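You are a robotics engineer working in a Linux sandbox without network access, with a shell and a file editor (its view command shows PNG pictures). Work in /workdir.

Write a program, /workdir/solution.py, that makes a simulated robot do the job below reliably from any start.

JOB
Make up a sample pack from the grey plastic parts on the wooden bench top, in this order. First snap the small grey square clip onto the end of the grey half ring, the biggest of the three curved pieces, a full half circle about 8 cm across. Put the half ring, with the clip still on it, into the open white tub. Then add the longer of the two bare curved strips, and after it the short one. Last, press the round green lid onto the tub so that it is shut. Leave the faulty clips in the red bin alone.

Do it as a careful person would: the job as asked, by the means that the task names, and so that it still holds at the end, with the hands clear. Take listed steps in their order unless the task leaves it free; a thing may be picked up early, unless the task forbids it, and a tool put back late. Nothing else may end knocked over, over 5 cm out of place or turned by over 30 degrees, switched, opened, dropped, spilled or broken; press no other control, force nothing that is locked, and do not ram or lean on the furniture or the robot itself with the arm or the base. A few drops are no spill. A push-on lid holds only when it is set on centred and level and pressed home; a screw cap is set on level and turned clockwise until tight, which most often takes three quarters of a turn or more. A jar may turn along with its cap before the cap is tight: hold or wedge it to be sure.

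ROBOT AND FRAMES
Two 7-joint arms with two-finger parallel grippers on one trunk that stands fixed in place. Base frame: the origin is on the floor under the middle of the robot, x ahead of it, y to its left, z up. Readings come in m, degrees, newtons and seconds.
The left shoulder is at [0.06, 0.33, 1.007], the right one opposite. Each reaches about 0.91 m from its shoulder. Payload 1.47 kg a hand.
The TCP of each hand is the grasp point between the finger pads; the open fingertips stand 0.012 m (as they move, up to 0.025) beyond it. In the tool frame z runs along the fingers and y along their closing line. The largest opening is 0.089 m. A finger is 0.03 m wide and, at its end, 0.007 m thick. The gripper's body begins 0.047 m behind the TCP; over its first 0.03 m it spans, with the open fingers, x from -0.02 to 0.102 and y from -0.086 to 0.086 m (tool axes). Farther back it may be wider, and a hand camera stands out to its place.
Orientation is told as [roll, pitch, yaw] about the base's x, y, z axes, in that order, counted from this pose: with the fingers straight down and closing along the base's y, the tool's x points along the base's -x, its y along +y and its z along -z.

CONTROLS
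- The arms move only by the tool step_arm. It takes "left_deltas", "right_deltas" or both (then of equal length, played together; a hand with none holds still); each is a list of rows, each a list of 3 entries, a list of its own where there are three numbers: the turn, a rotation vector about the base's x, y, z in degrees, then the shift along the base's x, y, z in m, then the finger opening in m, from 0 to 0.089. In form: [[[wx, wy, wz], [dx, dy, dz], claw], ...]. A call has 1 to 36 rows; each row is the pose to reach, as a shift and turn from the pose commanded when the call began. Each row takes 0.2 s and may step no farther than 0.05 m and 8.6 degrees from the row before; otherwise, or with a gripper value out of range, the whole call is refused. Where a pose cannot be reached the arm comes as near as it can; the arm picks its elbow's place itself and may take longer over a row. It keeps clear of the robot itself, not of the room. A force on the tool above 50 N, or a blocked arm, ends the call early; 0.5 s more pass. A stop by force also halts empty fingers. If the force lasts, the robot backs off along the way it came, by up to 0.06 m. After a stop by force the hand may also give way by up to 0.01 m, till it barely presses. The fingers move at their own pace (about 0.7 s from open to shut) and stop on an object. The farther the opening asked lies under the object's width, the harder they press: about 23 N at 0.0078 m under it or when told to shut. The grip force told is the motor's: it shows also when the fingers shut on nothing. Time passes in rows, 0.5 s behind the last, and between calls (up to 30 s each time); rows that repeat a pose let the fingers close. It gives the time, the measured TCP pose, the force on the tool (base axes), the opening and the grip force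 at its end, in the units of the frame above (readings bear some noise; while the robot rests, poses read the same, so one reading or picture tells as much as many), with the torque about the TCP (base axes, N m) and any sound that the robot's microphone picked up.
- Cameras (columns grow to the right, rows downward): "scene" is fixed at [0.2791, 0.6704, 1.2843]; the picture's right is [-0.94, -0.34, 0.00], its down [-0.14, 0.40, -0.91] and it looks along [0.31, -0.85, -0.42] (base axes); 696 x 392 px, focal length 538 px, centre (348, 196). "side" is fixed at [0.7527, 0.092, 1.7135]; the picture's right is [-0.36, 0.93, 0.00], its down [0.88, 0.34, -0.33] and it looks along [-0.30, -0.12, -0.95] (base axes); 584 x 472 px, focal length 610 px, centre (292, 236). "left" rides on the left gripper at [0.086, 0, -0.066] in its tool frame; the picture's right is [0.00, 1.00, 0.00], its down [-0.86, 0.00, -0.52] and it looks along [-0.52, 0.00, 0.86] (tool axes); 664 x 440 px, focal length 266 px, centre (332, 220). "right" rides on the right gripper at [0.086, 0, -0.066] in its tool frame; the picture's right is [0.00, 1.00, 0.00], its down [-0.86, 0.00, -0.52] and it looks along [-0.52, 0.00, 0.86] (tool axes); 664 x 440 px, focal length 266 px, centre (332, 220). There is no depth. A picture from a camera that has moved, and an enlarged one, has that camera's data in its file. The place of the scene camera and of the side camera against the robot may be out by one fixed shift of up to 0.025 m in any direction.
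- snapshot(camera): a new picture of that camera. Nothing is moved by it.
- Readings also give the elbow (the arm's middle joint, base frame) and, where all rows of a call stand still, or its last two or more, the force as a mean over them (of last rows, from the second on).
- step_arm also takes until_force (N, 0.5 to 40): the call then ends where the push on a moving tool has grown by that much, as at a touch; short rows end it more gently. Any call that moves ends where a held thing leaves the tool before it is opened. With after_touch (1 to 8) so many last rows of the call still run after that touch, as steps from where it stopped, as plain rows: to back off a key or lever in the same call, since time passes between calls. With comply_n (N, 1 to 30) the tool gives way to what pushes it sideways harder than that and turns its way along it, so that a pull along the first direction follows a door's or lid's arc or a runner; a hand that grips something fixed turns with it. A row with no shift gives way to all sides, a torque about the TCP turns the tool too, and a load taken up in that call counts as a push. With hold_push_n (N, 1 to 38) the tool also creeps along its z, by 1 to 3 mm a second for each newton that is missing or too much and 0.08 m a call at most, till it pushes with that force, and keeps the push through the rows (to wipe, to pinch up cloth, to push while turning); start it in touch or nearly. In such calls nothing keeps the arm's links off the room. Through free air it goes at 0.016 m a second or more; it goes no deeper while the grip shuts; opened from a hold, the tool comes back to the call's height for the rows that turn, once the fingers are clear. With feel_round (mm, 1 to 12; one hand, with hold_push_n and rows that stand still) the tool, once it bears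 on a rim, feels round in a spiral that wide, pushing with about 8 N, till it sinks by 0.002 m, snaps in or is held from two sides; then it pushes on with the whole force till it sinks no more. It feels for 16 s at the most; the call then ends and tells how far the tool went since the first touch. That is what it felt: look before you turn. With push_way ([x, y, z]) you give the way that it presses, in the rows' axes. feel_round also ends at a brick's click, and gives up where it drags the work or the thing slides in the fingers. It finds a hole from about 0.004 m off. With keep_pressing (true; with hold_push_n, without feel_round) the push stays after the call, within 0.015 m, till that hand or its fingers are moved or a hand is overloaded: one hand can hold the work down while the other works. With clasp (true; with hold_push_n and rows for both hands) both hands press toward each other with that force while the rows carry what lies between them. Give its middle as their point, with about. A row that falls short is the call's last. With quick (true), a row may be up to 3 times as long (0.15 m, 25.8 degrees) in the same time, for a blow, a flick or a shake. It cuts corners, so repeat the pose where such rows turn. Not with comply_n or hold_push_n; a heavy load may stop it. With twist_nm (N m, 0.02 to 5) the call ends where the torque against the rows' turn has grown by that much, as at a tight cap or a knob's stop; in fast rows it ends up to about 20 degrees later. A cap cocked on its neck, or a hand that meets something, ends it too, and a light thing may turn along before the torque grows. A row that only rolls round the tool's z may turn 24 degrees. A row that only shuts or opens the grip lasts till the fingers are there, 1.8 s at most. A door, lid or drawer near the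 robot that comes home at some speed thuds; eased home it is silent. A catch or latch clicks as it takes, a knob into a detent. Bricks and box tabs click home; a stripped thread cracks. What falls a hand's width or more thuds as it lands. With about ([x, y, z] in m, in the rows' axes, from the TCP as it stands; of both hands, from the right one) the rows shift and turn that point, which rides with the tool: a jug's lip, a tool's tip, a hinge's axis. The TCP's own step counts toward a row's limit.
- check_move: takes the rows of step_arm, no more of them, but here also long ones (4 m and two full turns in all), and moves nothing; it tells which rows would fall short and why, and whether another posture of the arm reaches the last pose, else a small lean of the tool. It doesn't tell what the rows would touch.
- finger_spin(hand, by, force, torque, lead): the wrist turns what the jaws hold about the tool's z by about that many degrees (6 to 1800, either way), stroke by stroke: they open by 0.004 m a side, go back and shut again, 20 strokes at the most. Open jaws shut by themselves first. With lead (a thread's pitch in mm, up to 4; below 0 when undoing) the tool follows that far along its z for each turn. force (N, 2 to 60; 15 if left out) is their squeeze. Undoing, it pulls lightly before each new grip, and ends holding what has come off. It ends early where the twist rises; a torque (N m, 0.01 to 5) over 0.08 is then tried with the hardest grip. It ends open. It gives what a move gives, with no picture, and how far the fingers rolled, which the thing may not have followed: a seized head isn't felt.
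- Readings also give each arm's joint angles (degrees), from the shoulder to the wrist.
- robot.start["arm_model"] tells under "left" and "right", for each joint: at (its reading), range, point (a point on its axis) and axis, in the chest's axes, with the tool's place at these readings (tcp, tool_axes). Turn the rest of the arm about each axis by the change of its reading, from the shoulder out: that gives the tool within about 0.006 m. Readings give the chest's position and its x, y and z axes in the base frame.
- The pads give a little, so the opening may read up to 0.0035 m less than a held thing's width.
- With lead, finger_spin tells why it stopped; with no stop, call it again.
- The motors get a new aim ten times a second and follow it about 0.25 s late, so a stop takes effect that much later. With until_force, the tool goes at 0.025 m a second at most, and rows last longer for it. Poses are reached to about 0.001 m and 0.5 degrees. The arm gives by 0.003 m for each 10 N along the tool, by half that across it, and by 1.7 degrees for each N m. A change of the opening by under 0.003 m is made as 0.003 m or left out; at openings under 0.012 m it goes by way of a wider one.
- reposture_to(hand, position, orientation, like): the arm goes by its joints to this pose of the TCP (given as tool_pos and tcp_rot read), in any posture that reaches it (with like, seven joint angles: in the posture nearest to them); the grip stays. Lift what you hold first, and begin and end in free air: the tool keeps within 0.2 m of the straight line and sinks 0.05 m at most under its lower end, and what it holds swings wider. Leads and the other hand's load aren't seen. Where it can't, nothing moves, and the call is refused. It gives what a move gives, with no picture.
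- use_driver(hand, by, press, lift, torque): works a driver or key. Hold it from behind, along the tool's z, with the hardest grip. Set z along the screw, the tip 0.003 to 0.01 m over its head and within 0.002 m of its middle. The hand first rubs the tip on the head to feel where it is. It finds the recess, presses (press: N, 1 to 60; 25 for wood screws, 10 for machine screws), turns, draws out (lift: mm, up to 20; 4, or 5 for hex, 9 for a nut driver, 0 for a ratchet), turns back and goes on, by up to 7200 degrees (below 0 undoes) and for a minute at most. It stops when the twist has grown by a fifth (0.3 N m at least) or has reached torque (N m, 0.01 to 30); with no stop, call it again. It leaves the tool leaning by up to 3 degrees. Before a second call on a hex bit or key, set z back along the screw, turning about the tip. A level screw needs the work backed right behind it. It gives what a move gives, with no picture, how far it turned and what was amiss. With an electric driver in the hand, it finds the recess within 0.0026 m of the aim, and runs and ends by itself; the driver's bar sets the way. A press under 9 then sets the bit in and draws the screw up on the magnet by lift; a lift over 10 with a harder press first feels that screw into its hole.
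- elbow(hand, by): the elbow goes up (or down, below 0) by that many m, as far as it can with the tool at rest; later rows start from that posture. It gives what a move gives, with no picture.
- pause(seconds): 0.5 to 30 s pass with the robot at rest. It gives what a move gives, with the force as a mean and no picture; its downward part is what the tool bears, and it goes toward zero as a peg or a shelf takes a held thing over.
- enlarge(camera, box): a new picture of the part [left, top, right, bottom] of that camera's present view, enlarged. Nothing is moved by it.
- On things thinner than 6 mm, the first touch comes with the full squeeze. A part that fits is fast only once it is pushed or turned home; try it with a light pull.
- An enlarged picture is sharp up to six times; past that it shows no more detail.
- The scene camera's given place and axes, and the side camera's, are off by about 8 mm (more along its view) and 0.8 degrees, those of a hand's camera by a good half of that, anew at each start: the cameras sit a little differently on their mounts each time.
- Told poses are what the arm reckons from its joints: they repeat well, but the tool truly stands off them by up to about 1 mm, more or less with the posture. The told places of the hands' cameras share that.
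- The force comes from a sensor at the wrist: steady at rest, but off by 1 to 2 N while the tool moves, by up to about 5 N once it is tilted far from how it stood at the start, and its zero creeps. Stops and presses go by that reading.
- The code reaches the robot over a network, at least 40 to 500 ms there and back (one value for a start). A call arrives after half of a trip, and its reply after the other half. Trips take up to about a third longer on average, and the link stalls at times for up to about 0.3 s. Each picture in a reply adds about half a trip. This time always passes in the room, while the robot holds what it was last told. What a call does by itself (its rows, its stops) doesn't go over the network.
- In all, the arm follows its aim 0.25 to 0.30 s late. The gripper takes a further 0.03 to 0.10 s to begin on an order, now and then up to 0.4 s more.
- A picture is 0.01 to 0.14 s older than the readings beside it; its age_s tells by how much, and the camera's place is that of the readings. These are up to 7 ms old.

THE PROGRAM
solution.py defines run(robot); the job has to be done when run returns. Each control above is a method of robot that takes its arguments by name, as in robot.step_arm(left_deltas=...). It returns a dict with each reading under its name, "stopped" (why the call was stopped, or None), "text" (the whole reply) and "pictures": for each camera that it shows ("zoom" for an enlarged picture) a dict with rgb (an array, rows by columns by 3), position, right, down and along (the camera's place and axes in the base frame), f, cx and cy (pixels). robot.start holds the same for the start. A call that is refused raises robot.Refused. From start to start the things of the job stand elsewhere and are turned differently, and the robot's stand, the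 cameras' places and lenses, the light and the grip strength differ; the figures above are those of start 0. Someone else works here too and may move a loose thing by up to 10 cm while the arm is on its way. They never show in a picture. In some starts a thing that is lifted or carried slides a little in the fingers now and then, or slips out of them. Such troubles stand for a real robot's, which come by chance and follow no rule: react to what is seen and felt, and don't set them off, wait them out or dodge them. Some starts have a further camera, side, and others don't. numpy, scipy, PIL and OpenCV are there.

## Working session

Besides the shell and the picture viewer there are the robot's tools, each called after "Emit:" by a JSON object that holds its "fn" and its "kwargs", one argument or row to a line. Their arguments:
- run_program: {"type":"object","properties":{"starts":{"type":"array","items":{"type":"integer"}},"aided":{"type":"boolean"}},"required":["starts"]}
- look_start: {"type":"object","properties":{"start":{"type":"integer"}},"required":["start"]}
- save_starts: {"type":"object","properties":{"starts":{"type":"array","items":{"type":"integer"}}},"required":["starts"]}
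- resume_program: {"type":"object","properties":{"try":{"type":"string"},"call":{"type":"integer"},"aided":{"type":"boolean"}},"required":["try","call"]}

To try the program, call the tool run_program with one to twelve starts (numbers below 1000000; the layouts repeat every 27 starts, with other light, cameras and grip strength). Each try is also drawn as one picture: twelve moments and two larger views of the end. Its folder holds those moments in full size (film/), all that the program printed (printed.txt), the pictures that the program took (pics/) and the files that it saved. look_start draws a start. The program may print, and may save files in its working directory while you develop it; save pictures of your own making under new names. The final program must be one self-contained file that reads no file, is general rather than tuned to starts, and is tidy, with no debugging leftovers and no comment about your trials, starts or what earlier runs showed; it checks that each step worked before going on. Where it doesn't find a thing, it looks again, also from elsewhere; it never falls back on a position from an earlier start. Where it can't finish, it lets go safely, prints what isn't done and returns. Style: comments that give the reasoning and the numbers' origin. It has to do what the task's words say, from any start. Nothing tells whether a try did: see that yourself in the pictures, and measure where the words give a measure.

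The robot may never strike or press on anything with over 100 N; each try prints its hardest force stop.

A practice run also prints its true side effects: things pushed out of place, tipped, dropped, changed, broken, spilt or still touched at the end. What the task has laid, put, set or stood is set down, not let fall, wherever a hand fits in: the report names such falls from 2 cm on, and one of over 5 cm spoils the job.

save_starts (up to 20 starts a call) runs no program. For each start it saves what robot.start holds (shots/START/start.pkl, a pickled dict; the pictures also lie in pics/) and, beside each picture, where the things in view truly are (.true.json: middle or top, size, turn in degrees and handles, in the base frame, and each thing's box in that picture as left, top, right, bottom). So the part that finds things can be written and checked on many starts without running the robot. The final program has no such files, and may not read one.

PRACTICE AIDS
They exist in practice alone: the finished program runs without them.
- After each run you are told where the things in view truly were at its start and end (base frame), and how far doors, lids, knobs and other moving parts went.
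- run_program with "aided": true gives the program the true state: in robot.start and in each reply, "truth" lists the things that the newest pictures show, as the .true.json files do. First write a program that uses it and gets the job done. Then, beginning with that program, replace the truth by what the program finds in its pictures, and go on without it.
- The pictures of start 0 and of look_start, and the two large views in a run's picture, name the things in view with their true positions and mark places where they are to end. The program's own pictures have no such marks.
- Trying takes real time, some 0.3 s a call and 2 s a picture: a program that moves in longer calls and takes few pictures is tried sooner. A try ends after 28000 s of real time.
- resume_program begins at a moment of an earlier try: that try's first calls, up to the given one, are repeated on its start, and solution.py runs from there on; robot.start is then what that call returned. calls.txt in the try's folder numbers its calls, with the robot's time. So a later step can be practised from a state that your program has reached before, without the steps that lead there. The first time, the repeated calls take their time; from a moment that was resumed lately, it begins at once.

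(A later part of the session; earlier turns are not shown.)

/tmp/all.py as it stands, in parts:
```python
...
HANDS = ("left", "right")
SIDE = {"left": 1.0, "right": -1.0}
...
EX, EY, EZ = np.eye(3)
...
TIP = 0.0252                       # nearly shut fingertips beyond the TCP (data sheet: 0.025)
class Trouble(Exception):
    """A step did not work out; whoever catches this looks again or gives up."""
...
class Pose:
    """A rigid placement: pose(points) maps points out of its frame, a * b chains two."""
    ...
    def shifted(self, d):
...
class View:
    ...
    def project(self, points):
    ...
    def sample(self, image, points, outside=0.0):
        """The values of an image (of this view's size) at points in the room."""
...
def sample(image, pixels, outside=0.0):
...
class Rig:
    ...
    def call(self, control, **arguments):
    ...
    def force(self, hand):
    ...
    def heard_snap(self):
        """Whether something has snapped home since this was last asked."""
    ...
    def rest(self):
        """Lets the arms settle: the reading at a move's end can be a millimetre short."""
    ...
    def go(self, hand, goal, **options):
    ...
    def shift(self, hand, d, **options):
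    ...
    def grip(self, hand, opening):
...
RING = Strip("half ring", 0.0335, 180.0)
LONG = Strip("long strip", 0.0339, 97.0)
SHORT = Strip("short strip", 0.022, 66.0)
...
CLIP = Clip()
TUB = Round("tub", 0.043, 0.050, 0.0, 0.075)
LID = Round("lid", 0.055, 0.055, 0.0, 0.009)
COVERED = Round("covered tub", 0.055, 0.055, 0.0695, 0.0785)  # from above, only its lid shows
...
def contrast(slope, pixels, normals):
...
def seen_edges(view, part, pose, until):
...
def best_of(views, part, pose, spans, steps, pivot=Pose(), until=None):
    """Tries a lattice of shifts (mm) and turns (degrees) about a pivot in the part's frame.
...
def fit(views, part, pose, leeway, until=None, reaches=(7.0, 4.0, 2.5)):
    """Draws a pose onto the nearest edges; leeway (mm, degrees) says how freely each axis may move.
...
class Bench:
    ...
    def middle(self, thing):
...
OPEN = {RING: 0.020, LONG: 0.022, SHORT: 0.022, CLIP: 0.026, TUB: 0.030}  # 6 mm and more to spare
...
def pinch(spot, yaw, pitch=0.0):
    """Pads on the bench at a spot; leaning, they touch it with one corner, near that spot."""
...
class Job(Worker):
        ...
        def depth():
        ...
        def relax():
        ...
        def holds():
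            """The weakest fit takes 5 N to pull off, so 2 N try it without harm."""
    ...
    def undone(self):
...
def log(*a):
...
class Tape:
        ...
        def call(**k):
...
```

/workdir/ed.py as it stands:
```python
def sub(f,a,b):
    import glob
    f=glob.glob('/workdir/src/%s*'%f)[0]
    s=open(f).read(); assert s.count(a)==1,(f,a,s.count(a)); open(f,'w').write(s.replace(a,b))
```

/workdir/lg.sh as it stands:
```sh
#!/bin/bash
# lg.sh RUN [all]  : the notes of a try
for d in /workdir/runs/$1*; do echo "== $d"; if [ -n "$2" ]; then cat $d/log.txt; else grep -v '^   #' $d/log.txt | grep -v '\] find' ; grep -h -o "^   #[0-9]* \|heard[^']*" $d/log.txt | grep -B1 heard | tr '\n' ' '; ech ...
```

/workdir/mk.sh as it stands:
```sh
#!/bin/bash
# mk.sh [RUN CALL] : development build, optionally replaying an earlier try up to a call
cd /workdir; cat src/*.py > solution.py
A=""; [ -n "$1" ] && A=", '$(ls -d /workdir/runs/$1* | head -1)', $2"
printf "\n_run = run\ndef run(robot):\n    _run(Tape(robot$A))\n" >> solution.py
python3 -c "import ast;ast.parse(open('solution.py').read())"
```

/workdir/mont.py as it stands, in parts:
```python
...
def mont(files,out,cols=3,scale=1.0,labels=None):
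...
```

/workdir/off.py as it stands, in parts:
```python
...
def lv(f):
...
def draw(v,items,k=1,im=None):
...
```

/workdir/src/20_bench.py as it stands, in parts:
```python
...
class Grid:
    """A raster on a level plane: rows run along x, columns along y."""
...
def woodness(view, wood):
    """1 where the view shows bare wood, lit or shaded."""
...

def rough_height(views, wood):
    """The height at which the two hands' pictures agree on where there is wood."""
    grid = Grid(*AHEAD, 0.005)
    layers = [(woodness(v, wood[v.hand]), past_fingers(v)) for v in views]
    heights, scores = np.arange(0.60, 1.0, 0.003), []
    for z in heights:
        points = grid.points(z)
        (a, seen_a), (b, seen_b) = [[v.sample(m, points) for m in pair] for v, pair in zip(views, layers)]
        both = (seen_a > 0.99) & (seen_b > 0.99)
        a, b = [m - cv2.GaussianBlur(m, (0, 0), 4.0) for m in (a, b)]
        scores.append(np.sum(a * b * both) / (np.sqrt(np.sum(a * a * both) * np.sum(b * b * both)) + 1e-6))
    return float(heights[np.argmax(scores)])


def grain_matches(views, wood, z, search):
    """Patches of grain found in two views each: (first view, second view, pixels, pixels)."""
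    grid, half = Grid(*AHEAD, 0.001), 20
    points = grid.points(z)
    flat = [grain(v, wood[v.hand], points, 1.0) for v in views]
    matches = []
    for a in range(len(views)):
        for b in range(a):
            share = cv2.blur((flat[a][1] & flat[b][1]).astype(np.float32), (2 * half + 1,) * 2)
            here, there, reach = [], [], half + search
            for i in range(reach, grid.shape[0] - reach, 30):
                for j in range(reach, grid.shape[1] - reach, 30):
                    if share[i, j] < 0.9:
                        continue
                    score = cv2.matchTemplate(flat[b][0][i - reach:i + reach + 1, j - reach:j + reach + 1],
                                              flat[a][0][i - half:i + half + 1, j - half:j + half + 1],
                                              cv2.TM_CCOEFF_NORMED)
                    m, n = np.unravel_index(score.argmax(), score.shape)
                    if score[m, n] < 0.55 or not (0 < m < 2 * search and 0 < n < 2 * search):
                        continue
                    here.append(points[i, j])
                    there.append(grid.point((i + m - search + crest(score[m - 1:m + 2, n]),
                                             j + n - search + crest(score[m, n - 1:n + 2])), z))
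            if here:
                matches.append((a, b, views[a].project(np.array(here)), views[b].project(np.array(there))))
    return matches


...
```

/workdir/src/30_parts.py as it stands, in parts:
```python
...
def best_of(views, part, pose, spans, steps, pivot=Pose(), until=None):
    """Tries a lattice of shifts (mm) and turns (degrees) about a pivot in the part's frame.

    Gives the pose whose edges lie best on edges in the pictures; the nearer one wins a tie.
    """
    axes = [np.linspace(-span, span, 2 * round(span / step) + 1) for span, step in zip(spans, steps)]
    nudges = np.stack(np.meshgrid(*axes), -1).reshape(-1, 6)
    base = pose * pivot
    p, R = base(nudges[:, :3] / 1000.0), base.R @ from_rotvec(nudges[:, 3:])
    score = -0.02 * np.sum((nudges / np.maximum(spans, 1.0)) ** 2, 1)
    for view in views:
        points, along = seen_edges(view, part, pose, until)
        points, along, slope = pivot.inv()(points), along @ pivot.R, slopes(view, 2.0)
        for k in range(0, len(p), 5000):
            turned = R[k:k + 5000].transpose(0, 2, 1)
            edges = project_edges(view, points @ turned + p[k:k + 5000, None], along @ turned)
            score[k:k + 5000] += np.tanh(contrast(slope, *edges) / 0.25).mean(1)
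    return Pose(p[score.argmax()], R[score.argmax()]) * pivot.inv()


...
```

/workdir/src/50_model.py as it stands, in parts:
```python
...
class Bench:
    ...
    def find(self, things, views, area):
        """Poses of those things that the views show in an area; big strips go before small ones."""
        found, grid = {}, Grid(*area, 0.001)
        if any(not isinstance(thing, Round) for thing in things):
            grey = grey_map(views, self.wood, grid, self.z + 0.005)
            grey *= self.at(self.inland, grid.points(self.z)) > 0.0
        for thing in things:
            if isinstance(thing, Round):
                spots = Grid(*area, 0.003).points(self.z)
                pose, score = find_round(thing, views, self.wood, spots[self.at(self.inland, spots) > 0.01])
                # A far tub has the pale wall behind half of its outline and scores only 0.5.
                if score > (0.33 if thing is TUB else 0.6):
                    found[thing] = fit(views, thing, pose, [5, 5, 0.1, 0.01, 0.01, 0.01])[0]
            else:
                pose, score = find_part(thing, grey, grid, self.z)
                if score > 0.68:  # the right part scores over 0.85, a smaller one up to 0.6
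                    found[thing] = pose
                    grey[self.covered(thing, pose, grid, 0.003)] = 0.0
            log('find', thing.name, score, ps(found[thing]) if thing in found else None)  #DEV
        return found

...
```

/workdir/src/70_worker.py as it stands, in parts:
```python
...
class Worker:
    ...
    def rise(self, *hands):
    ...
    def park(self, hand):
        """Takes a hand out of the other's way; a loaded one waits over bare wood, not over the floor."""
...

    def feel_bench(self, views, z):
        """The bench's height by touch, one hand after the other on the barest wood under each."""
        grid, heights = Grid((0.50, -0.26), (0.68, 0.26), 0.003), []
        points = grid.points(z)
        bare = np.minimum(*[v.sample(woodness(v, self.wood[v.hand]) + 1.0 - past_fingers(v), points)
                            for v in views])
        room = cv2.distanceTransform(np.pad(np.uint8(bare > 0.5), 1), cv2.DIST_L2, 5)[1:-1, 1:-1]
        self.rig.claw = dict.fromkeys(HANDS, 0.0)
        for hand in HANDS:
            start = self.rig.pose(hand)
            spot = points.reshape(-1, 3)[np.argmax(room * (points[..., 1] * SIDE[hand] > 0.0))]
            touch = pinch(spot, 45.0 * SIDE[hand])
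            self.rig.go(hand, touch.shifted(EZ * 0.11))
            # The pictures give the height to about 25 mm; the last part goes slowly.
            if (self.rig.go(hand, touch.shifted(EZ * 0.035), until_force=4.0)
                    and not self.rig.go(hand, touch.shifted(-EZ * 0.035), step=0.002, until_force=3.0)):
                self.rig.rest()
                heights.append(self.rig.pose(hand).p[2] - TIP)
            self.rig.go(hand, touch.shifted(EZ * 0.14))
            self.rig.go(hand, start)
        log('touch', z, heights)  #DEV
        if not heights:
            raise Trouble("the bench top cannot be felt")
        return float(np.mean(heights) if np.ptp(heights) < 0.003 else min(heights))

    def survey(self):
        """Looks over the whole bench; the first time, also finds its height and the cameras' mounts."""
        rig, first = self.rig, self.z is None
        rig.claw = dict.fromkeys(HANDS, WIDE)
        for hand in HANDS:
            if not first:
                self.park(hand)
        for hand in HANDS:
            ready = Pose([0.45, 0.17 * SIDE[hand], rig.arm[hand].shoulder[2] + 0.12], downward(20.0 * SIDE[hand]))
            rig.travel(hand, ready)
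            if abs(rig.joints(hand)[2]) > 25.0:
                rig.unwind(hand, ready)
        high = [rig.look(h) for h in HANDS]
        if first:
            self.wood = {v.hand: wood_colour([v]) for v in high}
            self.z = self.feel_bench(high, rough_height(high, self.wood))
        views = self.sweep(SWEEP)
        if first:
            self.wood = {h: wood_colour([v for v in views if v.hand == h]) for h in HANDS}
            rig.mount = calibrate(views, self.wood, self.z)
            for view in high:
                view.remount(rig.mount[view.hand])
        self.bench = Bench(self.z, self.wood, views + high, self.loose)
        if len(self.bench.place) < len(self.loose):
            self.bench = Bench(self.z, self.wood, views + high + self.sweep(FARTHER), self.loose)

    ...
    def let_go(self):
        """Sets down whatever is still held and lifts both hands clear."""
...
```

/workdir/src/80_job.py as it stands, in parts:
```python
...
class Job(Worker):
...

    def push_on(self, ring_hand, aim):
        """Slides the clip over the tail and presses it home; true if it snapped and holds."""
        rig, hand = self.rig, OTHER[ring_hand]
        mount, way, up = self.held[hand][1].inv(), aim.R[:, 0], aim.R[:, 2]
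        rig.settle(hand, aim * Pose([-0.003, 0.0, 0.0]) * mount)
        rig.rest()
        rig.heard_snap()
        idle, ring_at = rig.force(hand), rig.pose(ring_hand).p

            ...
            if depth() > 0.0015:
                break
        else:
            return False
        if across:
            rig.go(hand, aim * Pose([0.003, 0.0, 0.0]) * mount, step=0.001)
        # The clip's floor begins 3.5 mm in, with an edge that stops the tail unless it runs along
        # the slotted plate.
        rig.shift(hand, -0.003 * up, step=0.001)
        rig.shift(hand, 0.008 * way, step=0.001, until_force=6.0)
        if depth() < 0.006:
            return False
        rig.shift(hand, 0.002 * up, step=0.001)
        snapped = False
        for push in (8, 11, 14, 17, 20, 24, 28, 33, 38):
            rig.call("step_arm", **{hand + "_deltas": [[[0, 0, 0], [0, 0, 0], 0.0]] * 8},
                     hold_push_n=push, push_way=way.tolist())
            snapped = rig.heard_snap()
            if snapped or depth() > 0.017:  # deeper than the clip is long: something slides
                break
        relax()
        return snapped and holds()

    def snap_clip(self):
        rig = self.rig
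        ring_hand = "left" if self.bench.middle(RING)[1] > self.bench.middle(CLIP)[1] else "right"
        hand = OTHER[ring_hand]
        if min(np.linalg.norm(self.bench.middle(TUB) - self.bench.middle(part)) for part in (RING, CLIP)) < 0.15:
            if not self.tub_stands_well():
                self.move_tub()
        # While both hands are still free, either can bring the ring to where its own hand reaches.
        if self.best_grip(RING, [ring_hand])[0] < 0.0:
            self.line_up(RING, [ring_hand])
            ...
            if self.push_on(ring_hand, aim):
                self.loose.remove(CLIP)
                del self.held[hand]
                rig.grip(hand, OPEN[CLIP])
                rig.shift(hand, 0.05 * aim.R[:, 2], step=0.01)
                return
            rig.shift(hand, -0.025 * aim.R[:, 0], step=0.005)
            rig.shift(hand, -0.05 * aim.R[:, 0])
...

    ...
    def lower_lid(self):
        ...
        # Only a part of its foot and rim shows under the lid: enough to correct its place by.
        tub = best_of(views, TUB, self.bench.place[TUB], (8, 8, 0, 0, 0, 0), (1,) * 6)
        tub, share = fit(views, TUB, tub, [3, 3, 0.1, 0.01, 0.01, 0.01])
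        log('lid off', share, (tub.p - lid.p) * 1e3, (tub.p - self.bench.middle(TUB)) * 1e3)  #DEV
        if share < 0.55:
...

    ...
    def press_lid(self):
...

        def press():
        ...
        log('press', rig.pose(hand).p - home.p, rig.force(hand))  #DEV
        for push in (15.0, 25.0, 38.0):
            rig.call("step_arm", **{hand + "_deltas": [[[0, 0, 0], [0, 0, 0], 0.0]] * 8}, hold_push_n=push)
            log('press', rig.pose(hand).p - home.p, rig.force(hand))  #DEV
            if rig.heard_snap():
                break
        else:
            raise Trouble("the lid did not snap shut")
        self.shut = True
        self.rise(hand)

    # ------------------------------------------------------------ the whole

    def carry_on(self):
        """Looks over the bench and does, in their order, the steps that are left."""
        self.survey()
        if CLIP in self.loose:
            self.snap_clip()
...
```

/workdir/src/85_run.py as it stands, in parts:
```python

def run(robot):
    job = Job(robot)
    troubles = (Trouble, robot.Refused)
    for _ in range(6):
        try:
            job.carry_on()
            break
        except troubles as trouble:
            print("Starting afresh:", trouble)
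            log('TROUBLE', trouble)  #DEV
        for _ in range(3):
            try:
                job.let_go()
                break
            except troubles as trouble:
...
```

```bash
cd /workdir && ./lg.sh 023_start6 | cut -c1-200; tail -3 runs/023_start6/calls.txt
```

```text
== /workdir/runs/023_start6
[19] touch 0.843 [np.float64(0.8191), np.float64(0.8204)]
[35] calib 1142 0.2035 [2.4, 1.9, -6.1, 0.4, 0.6, 0.2, -3.4, -3.3, -4.0, 0.0, 0.0, -1.0]
[41] clip 1.0 0.16507916 0.4341 [-0.0039 -0.0794  0.1864]
[45] clip 0.9043 0.24945858 0.4476 [0.0762 0.0037 0.1849]
[49] clip 1.0 0.13980818 0.4416 [-0.0119 -0.0028  0.2177]
[49] bring_near clip left 0.02 0.0194
[68] clip 0.9255 0.4077046 0.4224 [0.0762 0.0036 0.1848]
[72] clip 0.9894 0.3673669 0.392 [0.0744 0.0046 0.1021]
[80] ring twins [(0.94, 0.92), (0.83, 0.861)]
[85] junction 0.0174 [580.0, 0.0, 904.8] [-43.9, 11.8, -28.4]
[89] in hand half ring 0.9545 [-1.5, 0.2, -1.2] [-1.3, -1.5, -1.9]
[93] in hand clip 0.9681 [-1.1, 0.1, -2.0] [-0.0, 0.5, 0.1]
[99] tail 0.6786 [2.9, 0.4, 1.2] [-0.0, 1.8, 0.1]
[105]   at [-0.5  0.2  0.4] [-3.7  0.5 -0.8]
[106]   at [-0.2  0.   0.6] [-5.5 -0.5 -0.6]
[107]   at [-0.3  0.   0.3] [-6.1  1.3  0.2]
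[108]   at [-0.4  0.4  0.4] [-7.2 -0.7 -1.5]
[109]   at [ 4.3 -0.7  0.2] [-4.9  1.8 -1.6]
[112]   at [ 4.  -0.6 -0.9] [-0.7  0.8  0.6]
[116] in hand half ring 0.9545 [-0.3, 0.1, -0.0] [0.2, -0.3, -0.1]
[119] in hand clip 0.9787 [-0.2, 0.0, 0.0] [0.2, 0.2, 0.0]
[125] tail 0.7321 [3.2, 0.3, 1.3] [-0.0, 1.5, 0.1]
[131]   at [-0.3 -0.1  0.9] [-2.8  0.4 -0.9]
[132]   at [-0.   0.2  0.5] [-5.2 -0.7 -0.6]
[133]   at [-0.1 -0.3  0.6] [-5.7  0.8 -0.8]
[134]   at [ 4.4 -0.1 -0. ] [-3.6 -1.7 -0.6]
[137]   at [11.2 -0.5 -1.1] [-1.5 -0.7  3.5]
[139]   at [11.4 -0.2 -0.7] [-6.5 -0.1  0.8]
[140]   at [11.6 -0.2 -0.6] [-9.1 -0.3  0.1]
[144]   at [12.3 -0.5 -0.6] [-1.5 -1.2 -1.3]
[145]   at [12.2 -0.4 -0.5] [ 1.  -1.7 -1.4]
[146]   at [12.2 -0.5 -0.6] [ 2.4 -1.7 -1.2]
[149] deep [-1.4, 18.3, 45.6] [0.0, 179.4, 14.1] 0.0192
[157] short by [ 0.0003 -0.0003 -0.0005]
[168] deep [-1.3, -8.3, 43.2] [0.0, 180.0, 0.0] 0.0199
[173] short by [ 0.0001 -0.0004  0.0004]
[186] deep [-1.4, -3.3, 43.2] [0.0, 180.0, 0.0] 0.0199
[191] short by [-0.0001  0.0001  0.0003]
[194] clasp 0.0002 [('[490.7, -178.7, 846.2] [153.1, 71.4, 7.5]', array([-0.76604444,  0.64278761,  0.        ])), ('[590.7, -262.6, 846.2] [-153.1, -71.4, 7.5]', array([ 0.76604444, -0.64278761, -0. 
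[208] lid in hands 0.9099 0.1198 [0.0, -0.5, -2.2] [-1.2, -2.4, -0.0]
[212] lid in hands 0.9189 0.1195 [-0.3, -0.2, -2.6] [-1.8, -2.4, 0.0]
[212] lid off 0.6329 [  7.5434  -2.0515 -88.1222] [ 8.1788e+00 -1.7296e+00  4.9000e-03]
[224] press [0.0004 0.0002 0.0051] [0.7 0.2 1.5]
[225] press [0.0027 0.0016 0.0037] [-1.6 -0.5 15.1]
[226] press [0.0044 0.0027 0.0025] [-2.4 -1.8 25.5]
[227] press [0.006  0.0034 0.0021] [-3.3 -2.5 38.1]
[227] TROUBLE the lid did not snap shut
[259] press [0.0005 0.0002 0.0047] [0.6 0.8 1.7]
[260] press [0.0028 0.001  0.0036] [-0.5 -0.7 14.4]
[261] press [ 0.0046  0.0014 -0.0006] [-1.3 -1.4 24.4]
   #141  heard: snap --    #261  heard: snap 
Starting afresh: the lid did not snap shut
The sample pack is made up and shut.
262 419.3 s step_arm
263 420.1 s step_arm
264 423.2 s step_arm
```

```bash
cd /workdir && grep -E 'press|lid off|covered|find tub|heard' runs/023_start1/log.txt | cut -c1-200; echo; grep -E 'press|lid off|covered|find tub' runs/023_start6/log.txt | cut -c1-200; sed -n '/#10[0-9] /p;/#11[0-2] /p' runs/023_start6/log.txt | cut -c1-170
```

```text
[34] find tub 0.7858 [843.8, -281.7, 820.2] [-0.0, 0.0, 0.0]
   #96 t168 step_ {'hold_push_n': 14, 'push_way': [-0.869, 0.496, -0.0]} r [0.5828, -0.0223, 0.9231] [44.2, -0.6, -30.7] F[12.4, -6.6, -3.5] op0.0144/28 q[-9, 16, 40, 121, 57, 12, -176]  ['heard: snap
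[111] find tub 0.9535 [842.3, -281.1, 820.1] [0.0, -0.0, 0.0]
[128] find tub 0.8307 [621.3, -74.2, 820.1] [-0.0, -0.0, -0.0]
[149] find tub 0.8916 [618.5, -73.6, 820.0] [-0.0, 0.0, -0.0]
[168] find tub 0.794 [606.5, -64.5, 820.0] [0.0, -0.0, 0.0]
[191] lid off 0.3253 [  7.8496  -5.2236 -88.6087] [ 8.6788e+00 -5.4860e+00  2.3000e-03]
[220] find tub 0.9289 [623.0, -69.6, 820.2] [-0.0, 0.0, 0.0]
[238] lid off 0.8933 [ -1.5752  -1.3895 -89.7388] [-1.3554 -0.6249  0.0591]
[248] find covered tub 0.9343 [619.9, -70.4, 820.0] [-0.0, -0.0, -0.0]
[251] press [0.0004 0.0001 0.0009] [-0.2  0.1 -0.1]
[252] press [0.0018 0.0003 0.0002] [-1.8  0.  15.3]
   #253 t450 step_ {'hold_push_n': 25.0} r [0.6225, -0.0696, 0.9225] [-0.2, 0.7, -165.0] F[-3.2, -1.1, 23.6] op0.0000/22 q[51, 36, -36, 81, 22, 69, -3]  ['heard: snap']
[253] press [ 0.0026  0.0008 -0.0012] [-3.2 -1.1 23.6]
[254] slide covered tub right 0.024 [ 0.6199 -0.0704  0.82  ] [ 0.8423 -0.2811  0.8201]
[258] find covered tub 0.9552 [621.2, -70.7, 820.0] [-0.0, -0.0, 0.0]
[267] find covered tub 0.955 [841.8, -278.8, 820.0] [0.0, 0.0, -0.0]

[35] find tub 0.8209 [528.8, -97.9, 819.9] [0.0, -0.0, -0.0]
[155] find tub 0.8287 [528.4, -96.5, 819.7] [-0.0, -0.0, -0.0]
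[171] find tub 0.6239 [528.7, -95.6, 819.7] [-0.0, -0.0, -0.0]
[189] find tub 0.6504 [516.2, -90.2, 819.7] [-0.0, -0.0, -0.0]
[212] lid off 0.6329 [  7.5434  -2.0515 -88.1222] [ 8.1788e+00 -1.7296e+00  4.9000e-03]
[221] find covered tub 0.9325 [529.9, -98.0, 819.8] [-0.0, -0.0, 0.0]
[224] press [0.0004 0.0002 0.0051] [0.7 0.2 1.5]
[225] press [0.0027 0.0016 0.0037] [-1.6 -0.5 15.1]
[226] press [0.0044 0.0027 0.0025] [-2.4 -1.8 25.5]
[227] press [0.006  0.0034 0.0021] [-3.3 -2.5 38.1]
[252] find covered tub 0.9854 [546.4, -109.6, 819.8] [-0.0, -0.0, -0.0]
[256] find covered tub 0.9358 [546.6, -110.5, 819.8] [-0.0, -0.0, 0.0]
[259] press [0.0005 0.0002 0.0047] [0.6 0.8 1.7]
[260] press [0.0028 0.001  0.0036] [-0.5 -0.7 14.4]
[261] press [ 0.0046  0.0014 -0.0006] [-1.3 -1.4 24.4]
   #100 t172 step_  r [0.5987, -0.0333, 0.9234] [43.9, -1.4, -31.9] F[1.1, -0.5, 0.5] op0.0145/28 q[-33, 29, 62, 124, 6, 4, -137]  
   #101 t174 step_  r [0.5996, -0.033, 0.9243] [43.4, -0.8, -31.9] F[1.1, -0.3, 0.3] op0.0145/28 q[-33, 29, 62, 123, 6, 5, -137]  
   #102 t175 step_  r [0.5985, -0.0333, 0.9232] [43.4, -0.8, -31.9] F[1.1, -0.4, 1.1] op0.0145/28 q[-33, 29, 62, 124, 6, 5, -137]  
   #103 t176 step_  r [0.5996, -0.0321, 0.924] [44.1, -0.9, -31.9] F[0.8, -0.5, 0.7] op0.0145/28 q[-34, 29, 63, 124, 6, 4, -137]  
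   #105 t180 step_  r [0.5955, -0.0317, 0.9238] [43.4, -1.0, -31.9] F[4.2, -2.2, -0.4] op0.0145/28 q[-33, 28, 63, 124, 6, 5, -136]  
   #106 t182 step_  r [0.5943, -0.0318, 0.9232] [43.5, -1.1, -32.1] F[6.0, -2.6, 0.5] op0.0145/28 q[-34, 28, 63, 125, 6, 4, -136]  
   #107 t184 step_  r [0.5953, -0.0301, 0.9234] [43.8, -1.0, -32.2] F[5.5, -4.5, -0.2] op0.0145/27 q[-33, 28, 63, 125, 6, 4, -136]  
   #108 t186 step_  r [0.5933, -0.0324, 0.9227] [43.6, -1.0, -32.0] F[7.8, -2.9, 0.0] op0.0145/28 q[-34, 28, 63, 125, 6, 4, -136]  
   #109 t189 step_  r [0.5929, -0.0278, 0.9248] [43.6, -0.7, -31.0] F[5.0, -3.2, -1.8] op0.0145/28 q[-34, 29, 63, 124, 5, 5, -137]  
   #110 t190 step_  r [0.5929, -0.0282, 0.9242] [43.5, -1.1, -31.6] F[3.1, -2.3, -0.2] op0.0145/28 q[-33, 28, 63, 125, 5, 4, -136]  
   #111 t191 step_  r [0.5936, -0.0269, 0.9231] [43.6, -1.1, -31.6] F[2.7, -3.3, 0.5] op0.0145/28 q[-33, 28, 62, 124, 5, 4, -136]  
   #112 t194 step_ {'until_force': 6.0} r [0.5918, -0.0262, 0.9229] [43.5, -1.4, -31.7] F[1.0, -1.6, 0.4] op0.0145/28 q[-33, 28, 62, 125, 5, 4, -136] STOP stopped in row 
```

```bash
cd /workdir && cat > t10.py <<'E'
from off import *
ims=[];names=[]
for d,ns,ps_ in [('runs/023_start1',(128,149,168),[(621.3,-74.2),(618.5,-73.6),(606.5,-64.5)]),('runs/023_start6',(155,171,189),[(528.4,-96.5),(528.7,-95.6),(516.2,-90.2)])]:
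    for n,p in zip(ns,ps_):
        v=lv(d+'/view_%03d.pkl'%n)
        im=draw(v,[(TUB,Pose([p[0]/1e3,p[1]/1e3,0.82]),None)],2)
        c=np.int32(v.project([p[0]/1e3,p[1]/1e3,0.87])*2)
        x0=np.clip(c[0]-330,0,1328-660);y0=np.clip(c[1]-280,0,880-560)
        ims.append(im[y0:y0+560,x0:x0+660]);names.append(n)
mont(ims,'v/a.png',3,0.8,names)
E
python3 t10.py
```

```text
(no output)
```

View /workdir/v/a.png

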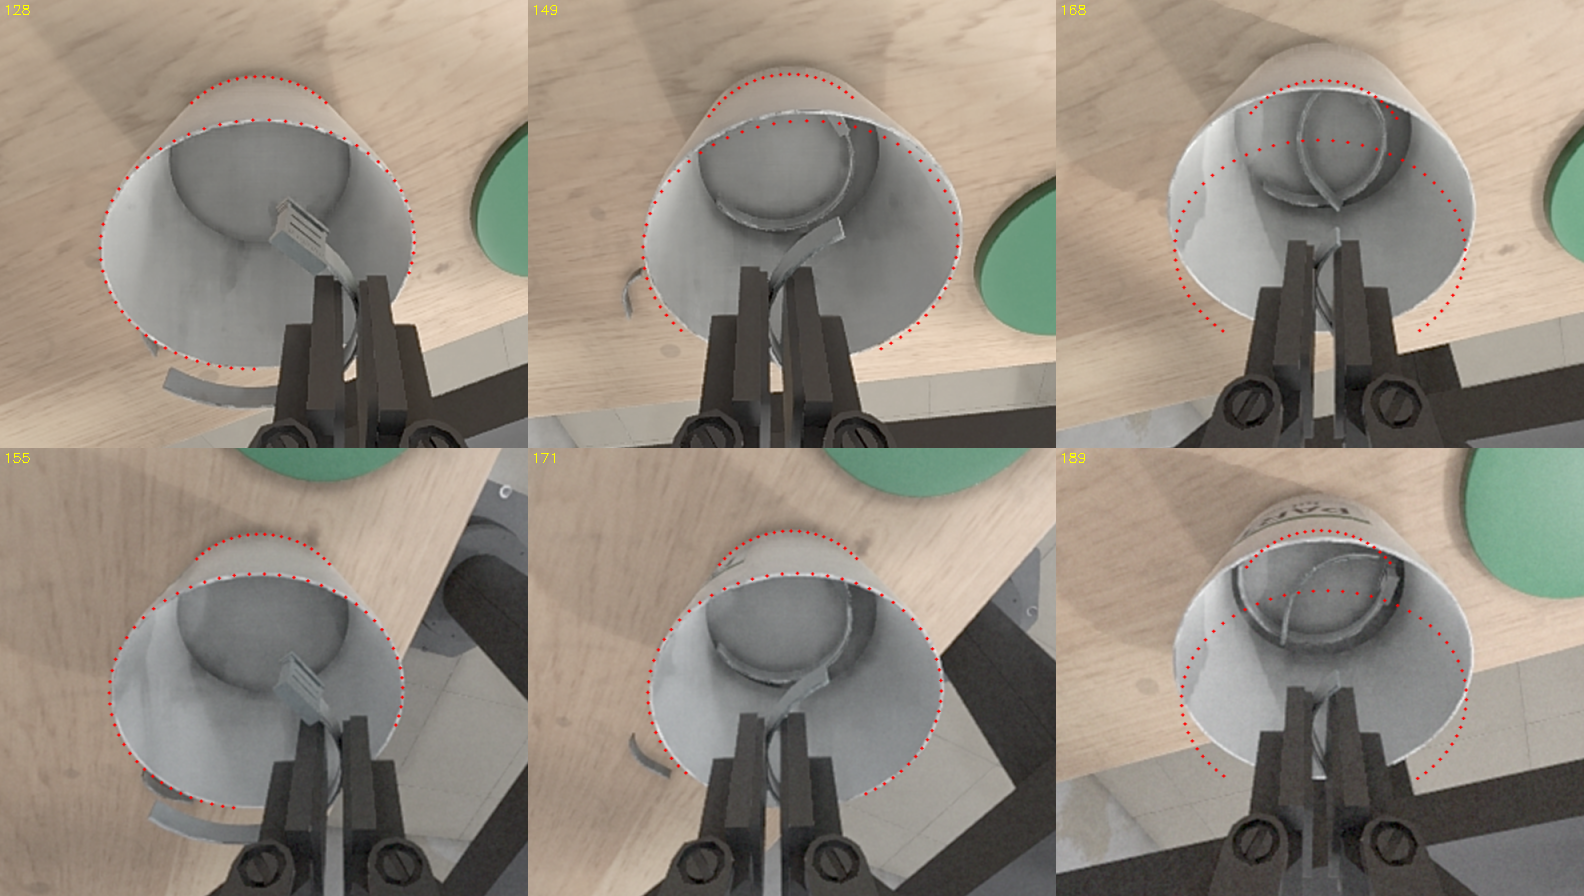

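```bash
cd /workdir && cat > t10.py <<'E'
from off import *
import re
for d in ['runs/023_start1','runs/023_start6','runs/022_start1','runs/022_start2','runs/021_start1','runs/020_start2']:
    L=open(d+'/log.txt').read()
    for n,name,sc,x,y in re.findall(r'\[(\d+)\] find (tub|covered tub|lid) ([\d.]+) \[([-\d.]+), ([-\d.]+)',L):
        n=int(n)
        try: v=lv(d+'/view_%03d.pkl'%n)
        except: continue
        if not hasattr(v,'blockers'): v.blockers=[]
        th={'tub':TUB,'covered tub':COVERED,'lid':LID}[name]
        P=Pose([float(x)/1e3,float(y)/1e3,0.82])
        out=[]
        rng=np.random.default_rng(0)
        for k in range(4):
            Q=P.shifted(np.append(rng.uniform(-.004,.004,2),0)*(k>0))
            Q=best_of([v],th,Q,(21,21,0,0,0,0),(1.0,)*6)
            Q,s=fit([v],th,Q,[5,5,0.1,0.01,0.01,0.01])
            out.append(((Q.p-P.p)[:2]*1e3).round(1).tolist()+[round(s,2)])
        print(d[5:],n,name,sc,round(fit([v],th,P,[5,5,0.1,0.01,0.01,0.01])[1],2),out)
E
time python3 t10.py
```

```text
023_start1 34 tub 0.7858 0.0 [[-21.0, -21.0, 0.0], [-24.7, -24.9, 0.0], [-18.5, -17.7, 0.0], [-20.1, -19.2, 0.0]]
023_start1 34 lid 0.9632 0.65 [[1.2, -1.5, 0.65], [1.2, -1.5, 0.65], [1.2, -1.5, 0.65], [1.2, -1.5, 0.65]]
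023_start1 111 tub 0.9535 0.92 [[0.0, 0.1, 0.92], [0.0, 0.1, 0.92], [0.0, 0.1, 0.92], [0.0, 0.1, 0.92]]
023_start1 128 tub 0.8307 0.82 [[0.0, 0.1, 0.82], [0.0, 0.1, 0.85], [0.1, 0.1, 0.85], [0.1, 0.1, 0.82]]
023_start1 149 tub 0.8916 0.79 [[3.1, -1.2, 0.96], [3.1, -1.2, 0.96], [3.1, -1.2, 0.94], [3.1, -1.2, 0.94]]
023_start1 168 tub 0.794 0.26 [[14.9, -5.4, 0.91], [14.9, -5.4, 0.91], [14.9, -5.4, 0.91], [14.9, -5.4, 0.91]]
023_start1 180 lid 0.9756 0.54 [[-0.0, 0.3, 0.54], [-0.0, 0.3, 0.54], [-0.0, 0.3, 0.54], [-0.0, 0.3, 0.54]]
023_start1 220 tub 0.9289 0.83 [[-0.4, 0.1, 0.83], [-0.4, 0.1, 0.83], [-0.4, 0.1, 0.83], [-0.4, 0.1, 0.84]]
023_start1 220 lid 0.9719 0.69 [[-0.0, 0.0, 0.69], [-0.0, 0.0, 0.69], [-0.0, 0.0, 0.69], [-0.0, 0.0, 0.69]]
023_start1 227 lid 0.9751 0.65 [[0.2, 0.9, 0.66], [0.2, 0.9, 0.66], [0.2, 1.0, 0.66], [0.2, 0.9, 0.65]]
023_start1 248 covered tub 0.9343 0.82 [[0.0, -0.0, 0.82], [0.0, -0.0, 0.82], [0.0, -0.0, 0.82], [0.0, -0.0, 0.82]]
023_start1 258 covered tub 0.9552 0.47 [[-0.1, -0.0, 0.47], [-0.1, -0.0, 0.48], [-0.1, -0.0, 0.47], [-0.1, -0.0, 0.47]]
023_start1 267 covered tub 0.955 0.52 [[0.1, -1.7, 0.53], [0.1, -1.7, 0.52], [-0.0, -1.8, 0.52], [-0.0, -1.8, 0.52]]
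023_start6 35 tub 0.8209 0.3 [[6.5, -2.1, 0.57], [6.5, -2.1, 0.57], [6.5, -2.1, 0.57], [6.5, -2.1, 0.57]]
023_start6 35 lid 0.9265 0.6 [[5.3, -0.7, 0.57], [5.1, -0.8, 0.55], [5.4, -0.7, 0.57], [5.4, -0.7, 0.59]]
023_start6 155 tub 0.8287 0.84 [[-0.3, -0.2, 0.84], [-0.2, -0.2, 0.84], [-0.2, -0.2, 0.84], [-0.3, -0.2, 0.84]]
023_start6 171 tub 0.6239 0.85 [[0.0, 0.0, 0.85], [0.0, 0.0, 0.85], [0.0, 0.0, 0.85], [0.0, 0.0, 0.87]]
023_start6 189 tub 0.6504 0.29 [[15.5, -4.8, 0.7], [15.5, -4.8, 0.7], [15.5, -4.8, 0.7], [15.5, -4.8, 0.7]]
023_start6 201 lid 0.9383 0.56 [[0.2, -0.4, 0.57], [0.2, -0.4, 0.55], [0.2, -0.4, 0.57], [0.2, -0.4, 0.55]]
023_start6 221 covered tub 0.9325 0.63 [[0.2, 0.3, 0.63], [0.8, 1.2, 0.63], [0.8, 1.2, 0.63], [1.0, 1.4, 0.64]]
023_start6 252 covered tub 0.9854 0.99 [[-0.3, 0.5, 0.99], [-0.3, 0.5, 0.99], [-0.3, 0.5, 0.99], [-0.3, 0.5, 0.99]]
023_start6 256 covered tub 0.9358 0.73 [[-0.0, -0.0, 0.73], [-0.0, -0.0, 0.72], [-0.0, -0.0, 0.72], [-0.0, -0.0, 0.73]]
022_start1 34 tub 0.7691 0.0 [[-21.0, -21.0, 0.0], [-24.7, -24.9, 0.0], [-18.5, -17.7, 0.0], [-20.1, -19.2, 0.0]]
022_start1 34 lid 0.9581 0.65 [[0.5, -1.6, 0.65], [0.5, -1.6, 0.65], [0.5, -1.6, 0.65], [0.5, -1.6, 0.65]]
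022_start1 105 tub 0.954 0.9 [[-0.0, 0.1, 0.9], [-0.0, 0.1, 0.9], [-0.0, 0.1, 0.85], [-0.0, 0.1, 0.9]]
022_start1 122 tub 0.9108 0.81 [[-0.2, 0.2, 0.78], [-0.2, 0.2, 0.78], [-0.2, 0.2, 0.79], [-0.2, 0.2, 0.78]]
022_start1 129 tub 0.9571 0.88 [[-0.1, -0.3, 0.88], [-0.1, -0.3, 0.88], [-0.0, -0.2, 0.86], [-0.1, -0.4, 0.97]]
022_start1 141 tub 0.919 0.97 [[-0.0, -0.4, 0.97], [-0.0, -0.4, 0.97], [-0.0, -0.4, 0.97], [-0.0, -0.4, 0.97]]
022_start1 148 tub 0.9572 1.0 [[-0.1, -0.1, 1.0], [-0.1, -0.0, 1.0], [-0.1, -0.0, 1.0], [-0.1, -0.1, 1.0]]
022_start1 163 tub 0.7104 0.31 [[18.5, -5.8, 0.81], [18.5, -5.8, 0.81], [18.5, -5.8, 0.81], [18.8, -5.9, 0.84]]
022_start1 166 tub 0.9551 0.9 [[0.0, 0.0, 0.9], [0.0, 0.0, 0.89], [0.0, 0.0, 0.89], [-0.0, -0.0, 0.88]]
022_start1 169 tub 0.9518 0.8 [[-0.0, 0.0, 0.8], [-0.0, 0.0, 0.8], [-0.0, 0.0, 0.8], [-0.0, 0.0, 0.8]]
022_start1 176 tub 0.9553 0.79 [[0.0, -0.1, 0.79], [0.0, -0.1, 0.79], [0.0, -0.1, 0.79], [0.0, -0.1, 0.79]]
022_start1 184 lid 0.9756 0.48 [[-0.2, -1.4, 0.48], [-0.2, -1.5, 0.48], [-0.2, -1.4, 0.48], [-0.2, -1.5, 0.49]]
022_start1 195 tub 0.3857 0.16 [[13.9, -13.7, 0.51], [13.9, -13.7, 0.51], [13.9, -13.7, 0.49], [13.9, -13.7, 0.51]]
022_start1 199 tub 0.6645 0.48 [[2.0, 3.3, 0.46], [1.9, 3.2, 0.48], [1.9, 3.2, 0.48], [1.9, 3.2, 0.48]]
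022_start1 203 tub 0.5465 0.31 [[-2.7, 4.7, 0.51], [-2.7, 4.7, 0.51], [-2.7, 4.7, 0.51], [-2.6, 4.6, 0.51]]
022_start1 207 tub 0.3965 0.12 [[7.1, -3.0, 0.48], [7.1, -3.0, 0.48], [7.1, -3.0, 0.48], [7.1, -3.0, 0.48]]
022_start2 34 tub 0.5591 0.0 [[-21.0, -21.0, 0.0], [-24.7, -24.9, 0.0], [-18.5, -17.7, 0.0], [-20.1, -19.2, 0.0]]
022_start2 34 lid 0.972 1.0 [[0.6, 1.8, 1.0], [0.6, 1.8, 1.0], [0.6, 1.8, 1.0], [0.6, 1.8, 1.0]]
022_start2 142 tub 0.9544 0.98 [[-0.1, -0.0, 0.98], [-0.1, -0.0, 0.98], [-0.1, -0.0, 1.0], [-0.1, -0.0, 0.98]]
022_start2 160 tub 0.7641 0.9 [[0.1, 0.0, 0.9], [0.1, 0.0, 0.9], [0.1, 0.0, 0.9], [0.1, 0.0, 0.9]]
022_start2 167 tub 0.9572 0.97 [[0.0, 0.0, 0.97], [0.0, 0.0, 0.99], [0.0, 0.0, 0.99], [0.0, 0.0, 0.97]]
022_start2 185 tub 0.7833 0.9 [[0.0, 0.1, 0.9], [0.0, 0.1, 0.89], [0.0, 0.1, 0.9], [0.0, 0.1, 0.89]]
022_start2 192 tub 0.9572 0.96 [[-0.0, 0.0, 0.96], [-0.0, 0.0, 0.96], [-0.0, 0.0, 0.96], [-0.0, 0.0, 0.96]]
022_start2 204 tub 0.7811 0.78 [[-0.1, -0.0, 0.78], [-0.1, -0.0, 0.79], [-0.1, 0.0, 0.81], [-0.1, -0.0, 0.79]]
022_start2 211 tub 0.9572 0.99 [[-0.0, 0.1, 0.99], [-0.0, 0.1, 0.99], [-0.0, 0.1, 0.99], [-0.0, 0.1, 0.99]]
022_start2 218 lid 0.9771 0.54 [[0.1, 0.3, 0.53], [0.1, 0.3, 0.53], [0.1, 0.3, 0.53], [0.1, 0.3, 0.53]]
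021_start1 34 tub 0.791 0.0 [[-21.0, -21.0, 0.0], [-24.7, -24.9, 0.0], [-18.5, -17.7, 0.0], [-20.1, -19.2, 0.0]]
021_start1 34 lid 0.9433 0.63 [[0.4, -1.5, 0.63], [0.4, -1.5, 0.63], [0.4, -1.5, 0.63], [0.4, -1.5, 0.63]]
021_start1 113 tub 0.9539 0.89 [[-0.0, 0.1, 0.89], [-0.0, 0.1, 0.89], [-0.0, 0.1, 0.89], [-0.0, 0.1, 0.9]]
021_start1 130 tub 0.826 0.81 [[-0.2, 0.1, 0.82], [-0.2, 0.1, 0.81], [-0.2, 0.1, 0.79], [-0.2, 0.1, 0.81]]
021_start1 137 tub 0.9571 0.99 [[-0.1, -0.1, 0.99], [-0.0, -0.1, 0.99], [-0.0, -0.1, 0.96], [-0.1, -0.1, 0.99]]
021_start1 149 tub 0.8985 0.96 [[-0.1, -0.0, 0.96], [-0.1, -0.0, 0.96], [-0.1, -0.0, 0.96], [-0.1, -0.0, 0.96]]
021_start1 156 tub 0.9573 0.99 [[-0.0, -0.0, 0.99], [-0.0, -0.0, 0.99], [-0.0, -0.0, 0.99], [-0.0, -0.0, 0.99]]
021_start1 171 tub 0.7203 0.28 [[13.4, -8.7, 0.84], [13.4, -8.7, 0.84], [13.4, -8.7, 0.85], [13.3, -8.7, 0.84]]
021_start1 178 tub 0.9555 0.86 [[0.0, -0.0, 0.86], [0.0, -0.0, 0.88], [0.0, -0.0, 0.86], [0.0, -0.0, 0.86]]
021_start1 186 lid 0.971 0.53 [[-0.7, -1.3, 0.52], [-0.7, -1.3, 0.53], [-0.7, -1.3, 0.53], [-0.7, -1.3, 0.53]]all:657: RuntimeWarning: Mean of empty slice.
numpy/_core/_methods.py:136: RuntimeWarning: invalid value encountered in divide
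  ret = um.true_divide(
Traceback (most recent call last):
  File "/workdir/t10.py", line 4, in <module>
    L=open(d+'/log.txt').read()
      ~~~~^^^^^^^^^^^^^^
FileNotFoundError: [Errno 2] No such file or directory: 'runs/020_start2/log.txt'

real	0m13.370s
user	0m12.653s
sys	0m1.075s
```

```bash
cd /workdir && cat > e1.py <<'E'
from ed import sub
import re
s=open('src/20_bench.py').read()
a=s.index('def rough_height'); b=s.index('def grain_matches')
open('src/20_bench.py','w').write(s[:a]+s[b:])
s=open('src/70_worker.py').read()
a=s.index('    def feel_bench'); b=s.index('    def survey')
s=s[:a]+'''    def feel_bench(self, views):
        """The bench's height by touch, one hand after the other.

        Each goes down a line of sight that ends amid bare wood: nothing can be in its way there,
        however high the bench is.
        """
        rig, heights = self.rig, []
        rig.claw = dict.fromkeys(HANDS, 0.0)
        for view in views:
            hand, eye = view.hand, view.camera.p
            aims = Grid((0.50, -0.26), (0.68, 0.26), 0.003).points(eye[2] - 0.35)
            bare = view.sample(woodness(view, self.wood[hand]), aims) > 0.5
            room = cv2.distanceTransform(np.pad(np.uint8(bare), 1), cv2.DIST_L2, 5)[1:-1, 1:-1]
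            ray = (aims.reshape(-1, 3)[np.argmax(room * (aims[..., 1] * SIDE[hand] > 0.0))] - eye) / 0.35
            high, low = [pinch(eye + drop * ray, 45.0 * SIDE[hand])
                         for drop in (eye[2] - heights[0] - 0.03 if heights else 0.12, 0.5)]
            rig.go(hand, high)
            if not rig.go(hand, low, step=0.002, until_force=3.0):
                rig.rest()
                heights.append(rig.pose(hand).p[2] - TIP)
            rig.shift(hand, EZ * 0.12)
            rig.go(hand, view.tool)
        log('touch', heights)  #DEV
        if not heights:
            raise Trouble("the bench top cannot be felt")
        return float(np.mean(heights) if np.ptp(heights) < 0.003 else min(heights))

'''+s[b:]
open('src/70_worker.py','w').write(s)
sub('70','self.feel_bench(high, rough_height(high, self.wood))','self.feel_bench(high)')
sub('30','np.tanh(contrast(slope, *edges) / 0.25).mean(1)','np.tanh(contrast(slope, *edges) / 0.25).sum(1) / max(len(points), 30)')
sub('30','''        points, along = seen_edges(view, part, pose, until)
        points, along, slope =''','''        points, along = seen_edges(view, part, pose, until)
        if not len(points):
            continue
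        points, along, slope =''')
sub('50','''                    found[thing] = fit(''','''                    # The tub's outside mirrors the wood, so colour alone can be 20 mm out.
                    pose = best_of(views, thing, pose, (22, 22, 0, 0, 0, 0), (1.1,) * 6)
                    found[thing] = fit(''')
sub('80','''        tub = best_of(views, TUB, self.bench.place[TUB], (8, 8, 0, 0, 0, 0), (1,) * 6)
        tub, share = fit(views, TUB, tub, [3, 3, 0.1, 0.01, 0.01, 0.01])
''','''        tub, share = fit(views, TUB, self.bench.place[TUB], [3, 3, 0.1, 0.01, 0.01, 0.01])
''')
sub('80','''        for push in (15.0, 25.0, 38.0):
            rig.call("step_arm", **{hand + "_deltas": [[[0, 0, 0], [0, 0, 0], 0.0]] * 8}, hold_push_n=push)
            log('press', rig.pose(hand).p - home.p, rig.force(hand))  #DEV
            if rig.heard_snap():
                break
        else:
            raise Trouble("the lid did not snap shut")
        self.shut = True
        self.rise(hand)
''','''        self.shut = self.press_home(hand, -EZ, (15, 25, 38), lambda: False)
        rig.shift(hand, EZ * 0.04, step=0.01)
        if not self.shut:
            raise Trouble("the lid did not snap shut")
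''')
sub('80','''        snapped = False
        for push in (8, 11, 14, 17, 20, 24, 28, 33, 38):
            rig.call("step_arm", **{hand + "_deltas": [[[0, 0, 0], [0, 0, 0], 0.0]] * 8},
                     hold_push_n=push, push_way=way.tolist())
            snapped = rig.heard_snap()
            if snapped or depth() > 0.017:  # deeper than the clip is long: something slides
                break
        relax()
        return snapped and holds()
''','''        # Deeper than the clip is long, something must be sliding in the fingers.
        snapped = self.press_home(hand, way, (8, 11, 14, 17, 20, 24, 28, 33, 38), lambda: depth() > 0.017)
        if snapped:
            self.loose.remove(CLIP)
        relax()
        if snapped and not holds():
            self.loose.append(CLIP)
        return CLIP not in self.loose
''')
sub('80','''        rig.shift(hand, -0.003 * up, step=0.001)
        rig.shift(hand, 0.008 * way, step=0.001, until_force=6.0)
        if depth() < 0.006:
            return False
''','''        for lean in (0.003, 0.005):
            rig.shift(hand, -lean * up, step=0.001, hold=2)
            depth()  #DEV
            rig.shift(hand, 0.008 * way, step=0.001, until_force=6.0)
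            if depth() > 0.006:
                break
        else:
            return False
''')
sub('80','''                self.loose.remove(CLIP)
                del self.held[hand]
                rig.grip(hand, OPEN[CLIP])
                rig.shift(hand, 0.05 * aim.R[:, 2], step=0.01)
                return
''','''                self.leave_clip(hand)
                return
''')
sub('80','''    def snap_clip(self):
''','''    def leave_clip(self, hand):
        self.held.pop(hand, None)
        self.rig.grip(hand, OPEN[CLIP])
        self.rig.shift(hand, -0.05 * self.rig.pose(hand).R[:, 2], step=0.01)

    def snap_clip(self):
''')
sub('80','''    def push_on(self''','''    def press_home(self, hand, way, pushes, spoilt):
        """Presses along way, harder and harder, till something snaps; tells whether it did."""
        rig = self.rig
        for push in pushes:
            rig.call("step_arm", **{hand + "_deltas": [[[0, 0, 0], [0, 0, 0], 0.0]] * 8},
                     hold_push_n=push, push_way=way.tolist())
            if rig.heard_snap():
                return True
            if spoilt():
                return False
        # The robot holds 38 N at most, and the tightest fits take 45: 2.5 mm more make up for that.
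        rig.shift(hand, 0.0025 * way, step=0.001, hold=3)
        return rig.heard_snap()

    def push_on(self''')
sub('80','''        """Looks over the bench and does, in their order, the steps that are left."""
        self.survey()
''','''        """Looks over the bench and does, in their order, the steps that are left."""
        self.take_stock()
''')
sub('80','''    def carry_on(self):''','''    def take_stock(self):
        """Looks over the bench, and works out where anything is that has gone missing."""
        self.survey()
        missing = [thing for thing in self.loose if thing not in self.bench.place]
        for part in (RING, LONG, SHORT):
            if part in missing and part in self.rig.lost and CLIP not in self.loose:
                if np.linalg.norm((self.rig.lost[part] - self.bench.middle(TUB))[:2]) < TUB.top + 0.02:
                    self.loose.remove(part)  # it slipped out over the tub and is nowhere else
        if not self.shut and (COVERED in missing or LID in missing and SHORT not in self.loose):
            # The lid has slipped off the tub, or out of the hands and onto it.
            self.loose = [TUB, LID] if COVERED in missing else [COVERED]
            self.survey()

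    def recover(self):
        """Ends with nothing held and the hands clear, whatever was going on."""
        if CLIP not in self.loose:
            for hand in HANDS:
                if self.rig.pose(hand).R[2, 2] > -0.9 and self.held.get(hand, (CLIP,))[0] is CLIP:
                    self.leave_clip(hand)
        if self.z is not None:
            self.let_go()
            for hand in HANDS:
                self.park(hand)

    def carry_on(self):''')
open('src/85_run.py','w').write('''

def run(robot):
    job = Job(robot)
    for step in [job.carry_on, job.recover, job.recover] * 6 + [job.recover]:
        try:
            step()
        except (Trouble, robot.Refused) as trouble:
            print("Trouble:", trouble)
            log('TROUBLE', trouble)  #DEV
        if step == job.recover and not job.held and not job.undone():
            break
    print("Not done: " + "; ".join(job.undone()) if job.undone() else "The sample pack is made up and shut.")
''')
E
python3 e1.py && ./mk.sh && echo ok
```

```text
ok
```

```bash
cd /workdir && cat > e2.py <<'E'
from ed import sub
sub('80','''        if CLIP not in self.loose:
            for hand in HANDS:
                if self.rig.pose(hand).R[2, 2] > -0.9 and self.held.get(hand, (CLIP,))[0] is CLIP:
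                    self.leave_clip(hand)
''','')
sub('80','''    def leave_clip(self, hand):
        self.held.pop(hand, None)
        self.rig.grip(hand, OPEN[CLIP])
        self.rig.shift(hand, -0.05 * self.rig.pose(hand).R[:, 2], step=0.01)

''','')
sub('80','''                self.leave_clip(hand)
''','''                del self.held[hand]
                rig.grip(hand, OPEN[CLIP])
                rig.shift(hand, 0.05 * aim.R[:, 2], step=0.01)
''')
open('src/85_run.py','w').write('''

def run(robot):
    def attempt(step):
        try:
            step()
        except (Trouble, robot.Refused) as trouble:
            print("Trouble:", trouble)
            log('TROUBLE', trouble)  #DEV
            return False
        return True

    # After any trouble the hands are emptied, and the job goes on from a fresh look at the bench.
    job = Job(robot)
    for _ in range(7):
        done = attempt(job.carry_on)
        for _ in range(3):
            if attempt(job.recover):
                break
        if done:
            break
    print("Not done: " + "; ".join(job.undone()) if job.undone() else "The sample pack is made up and shut.")
''')
E
python3 e2.py && ./mk.sh && echo ok
```

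```text
ok
```

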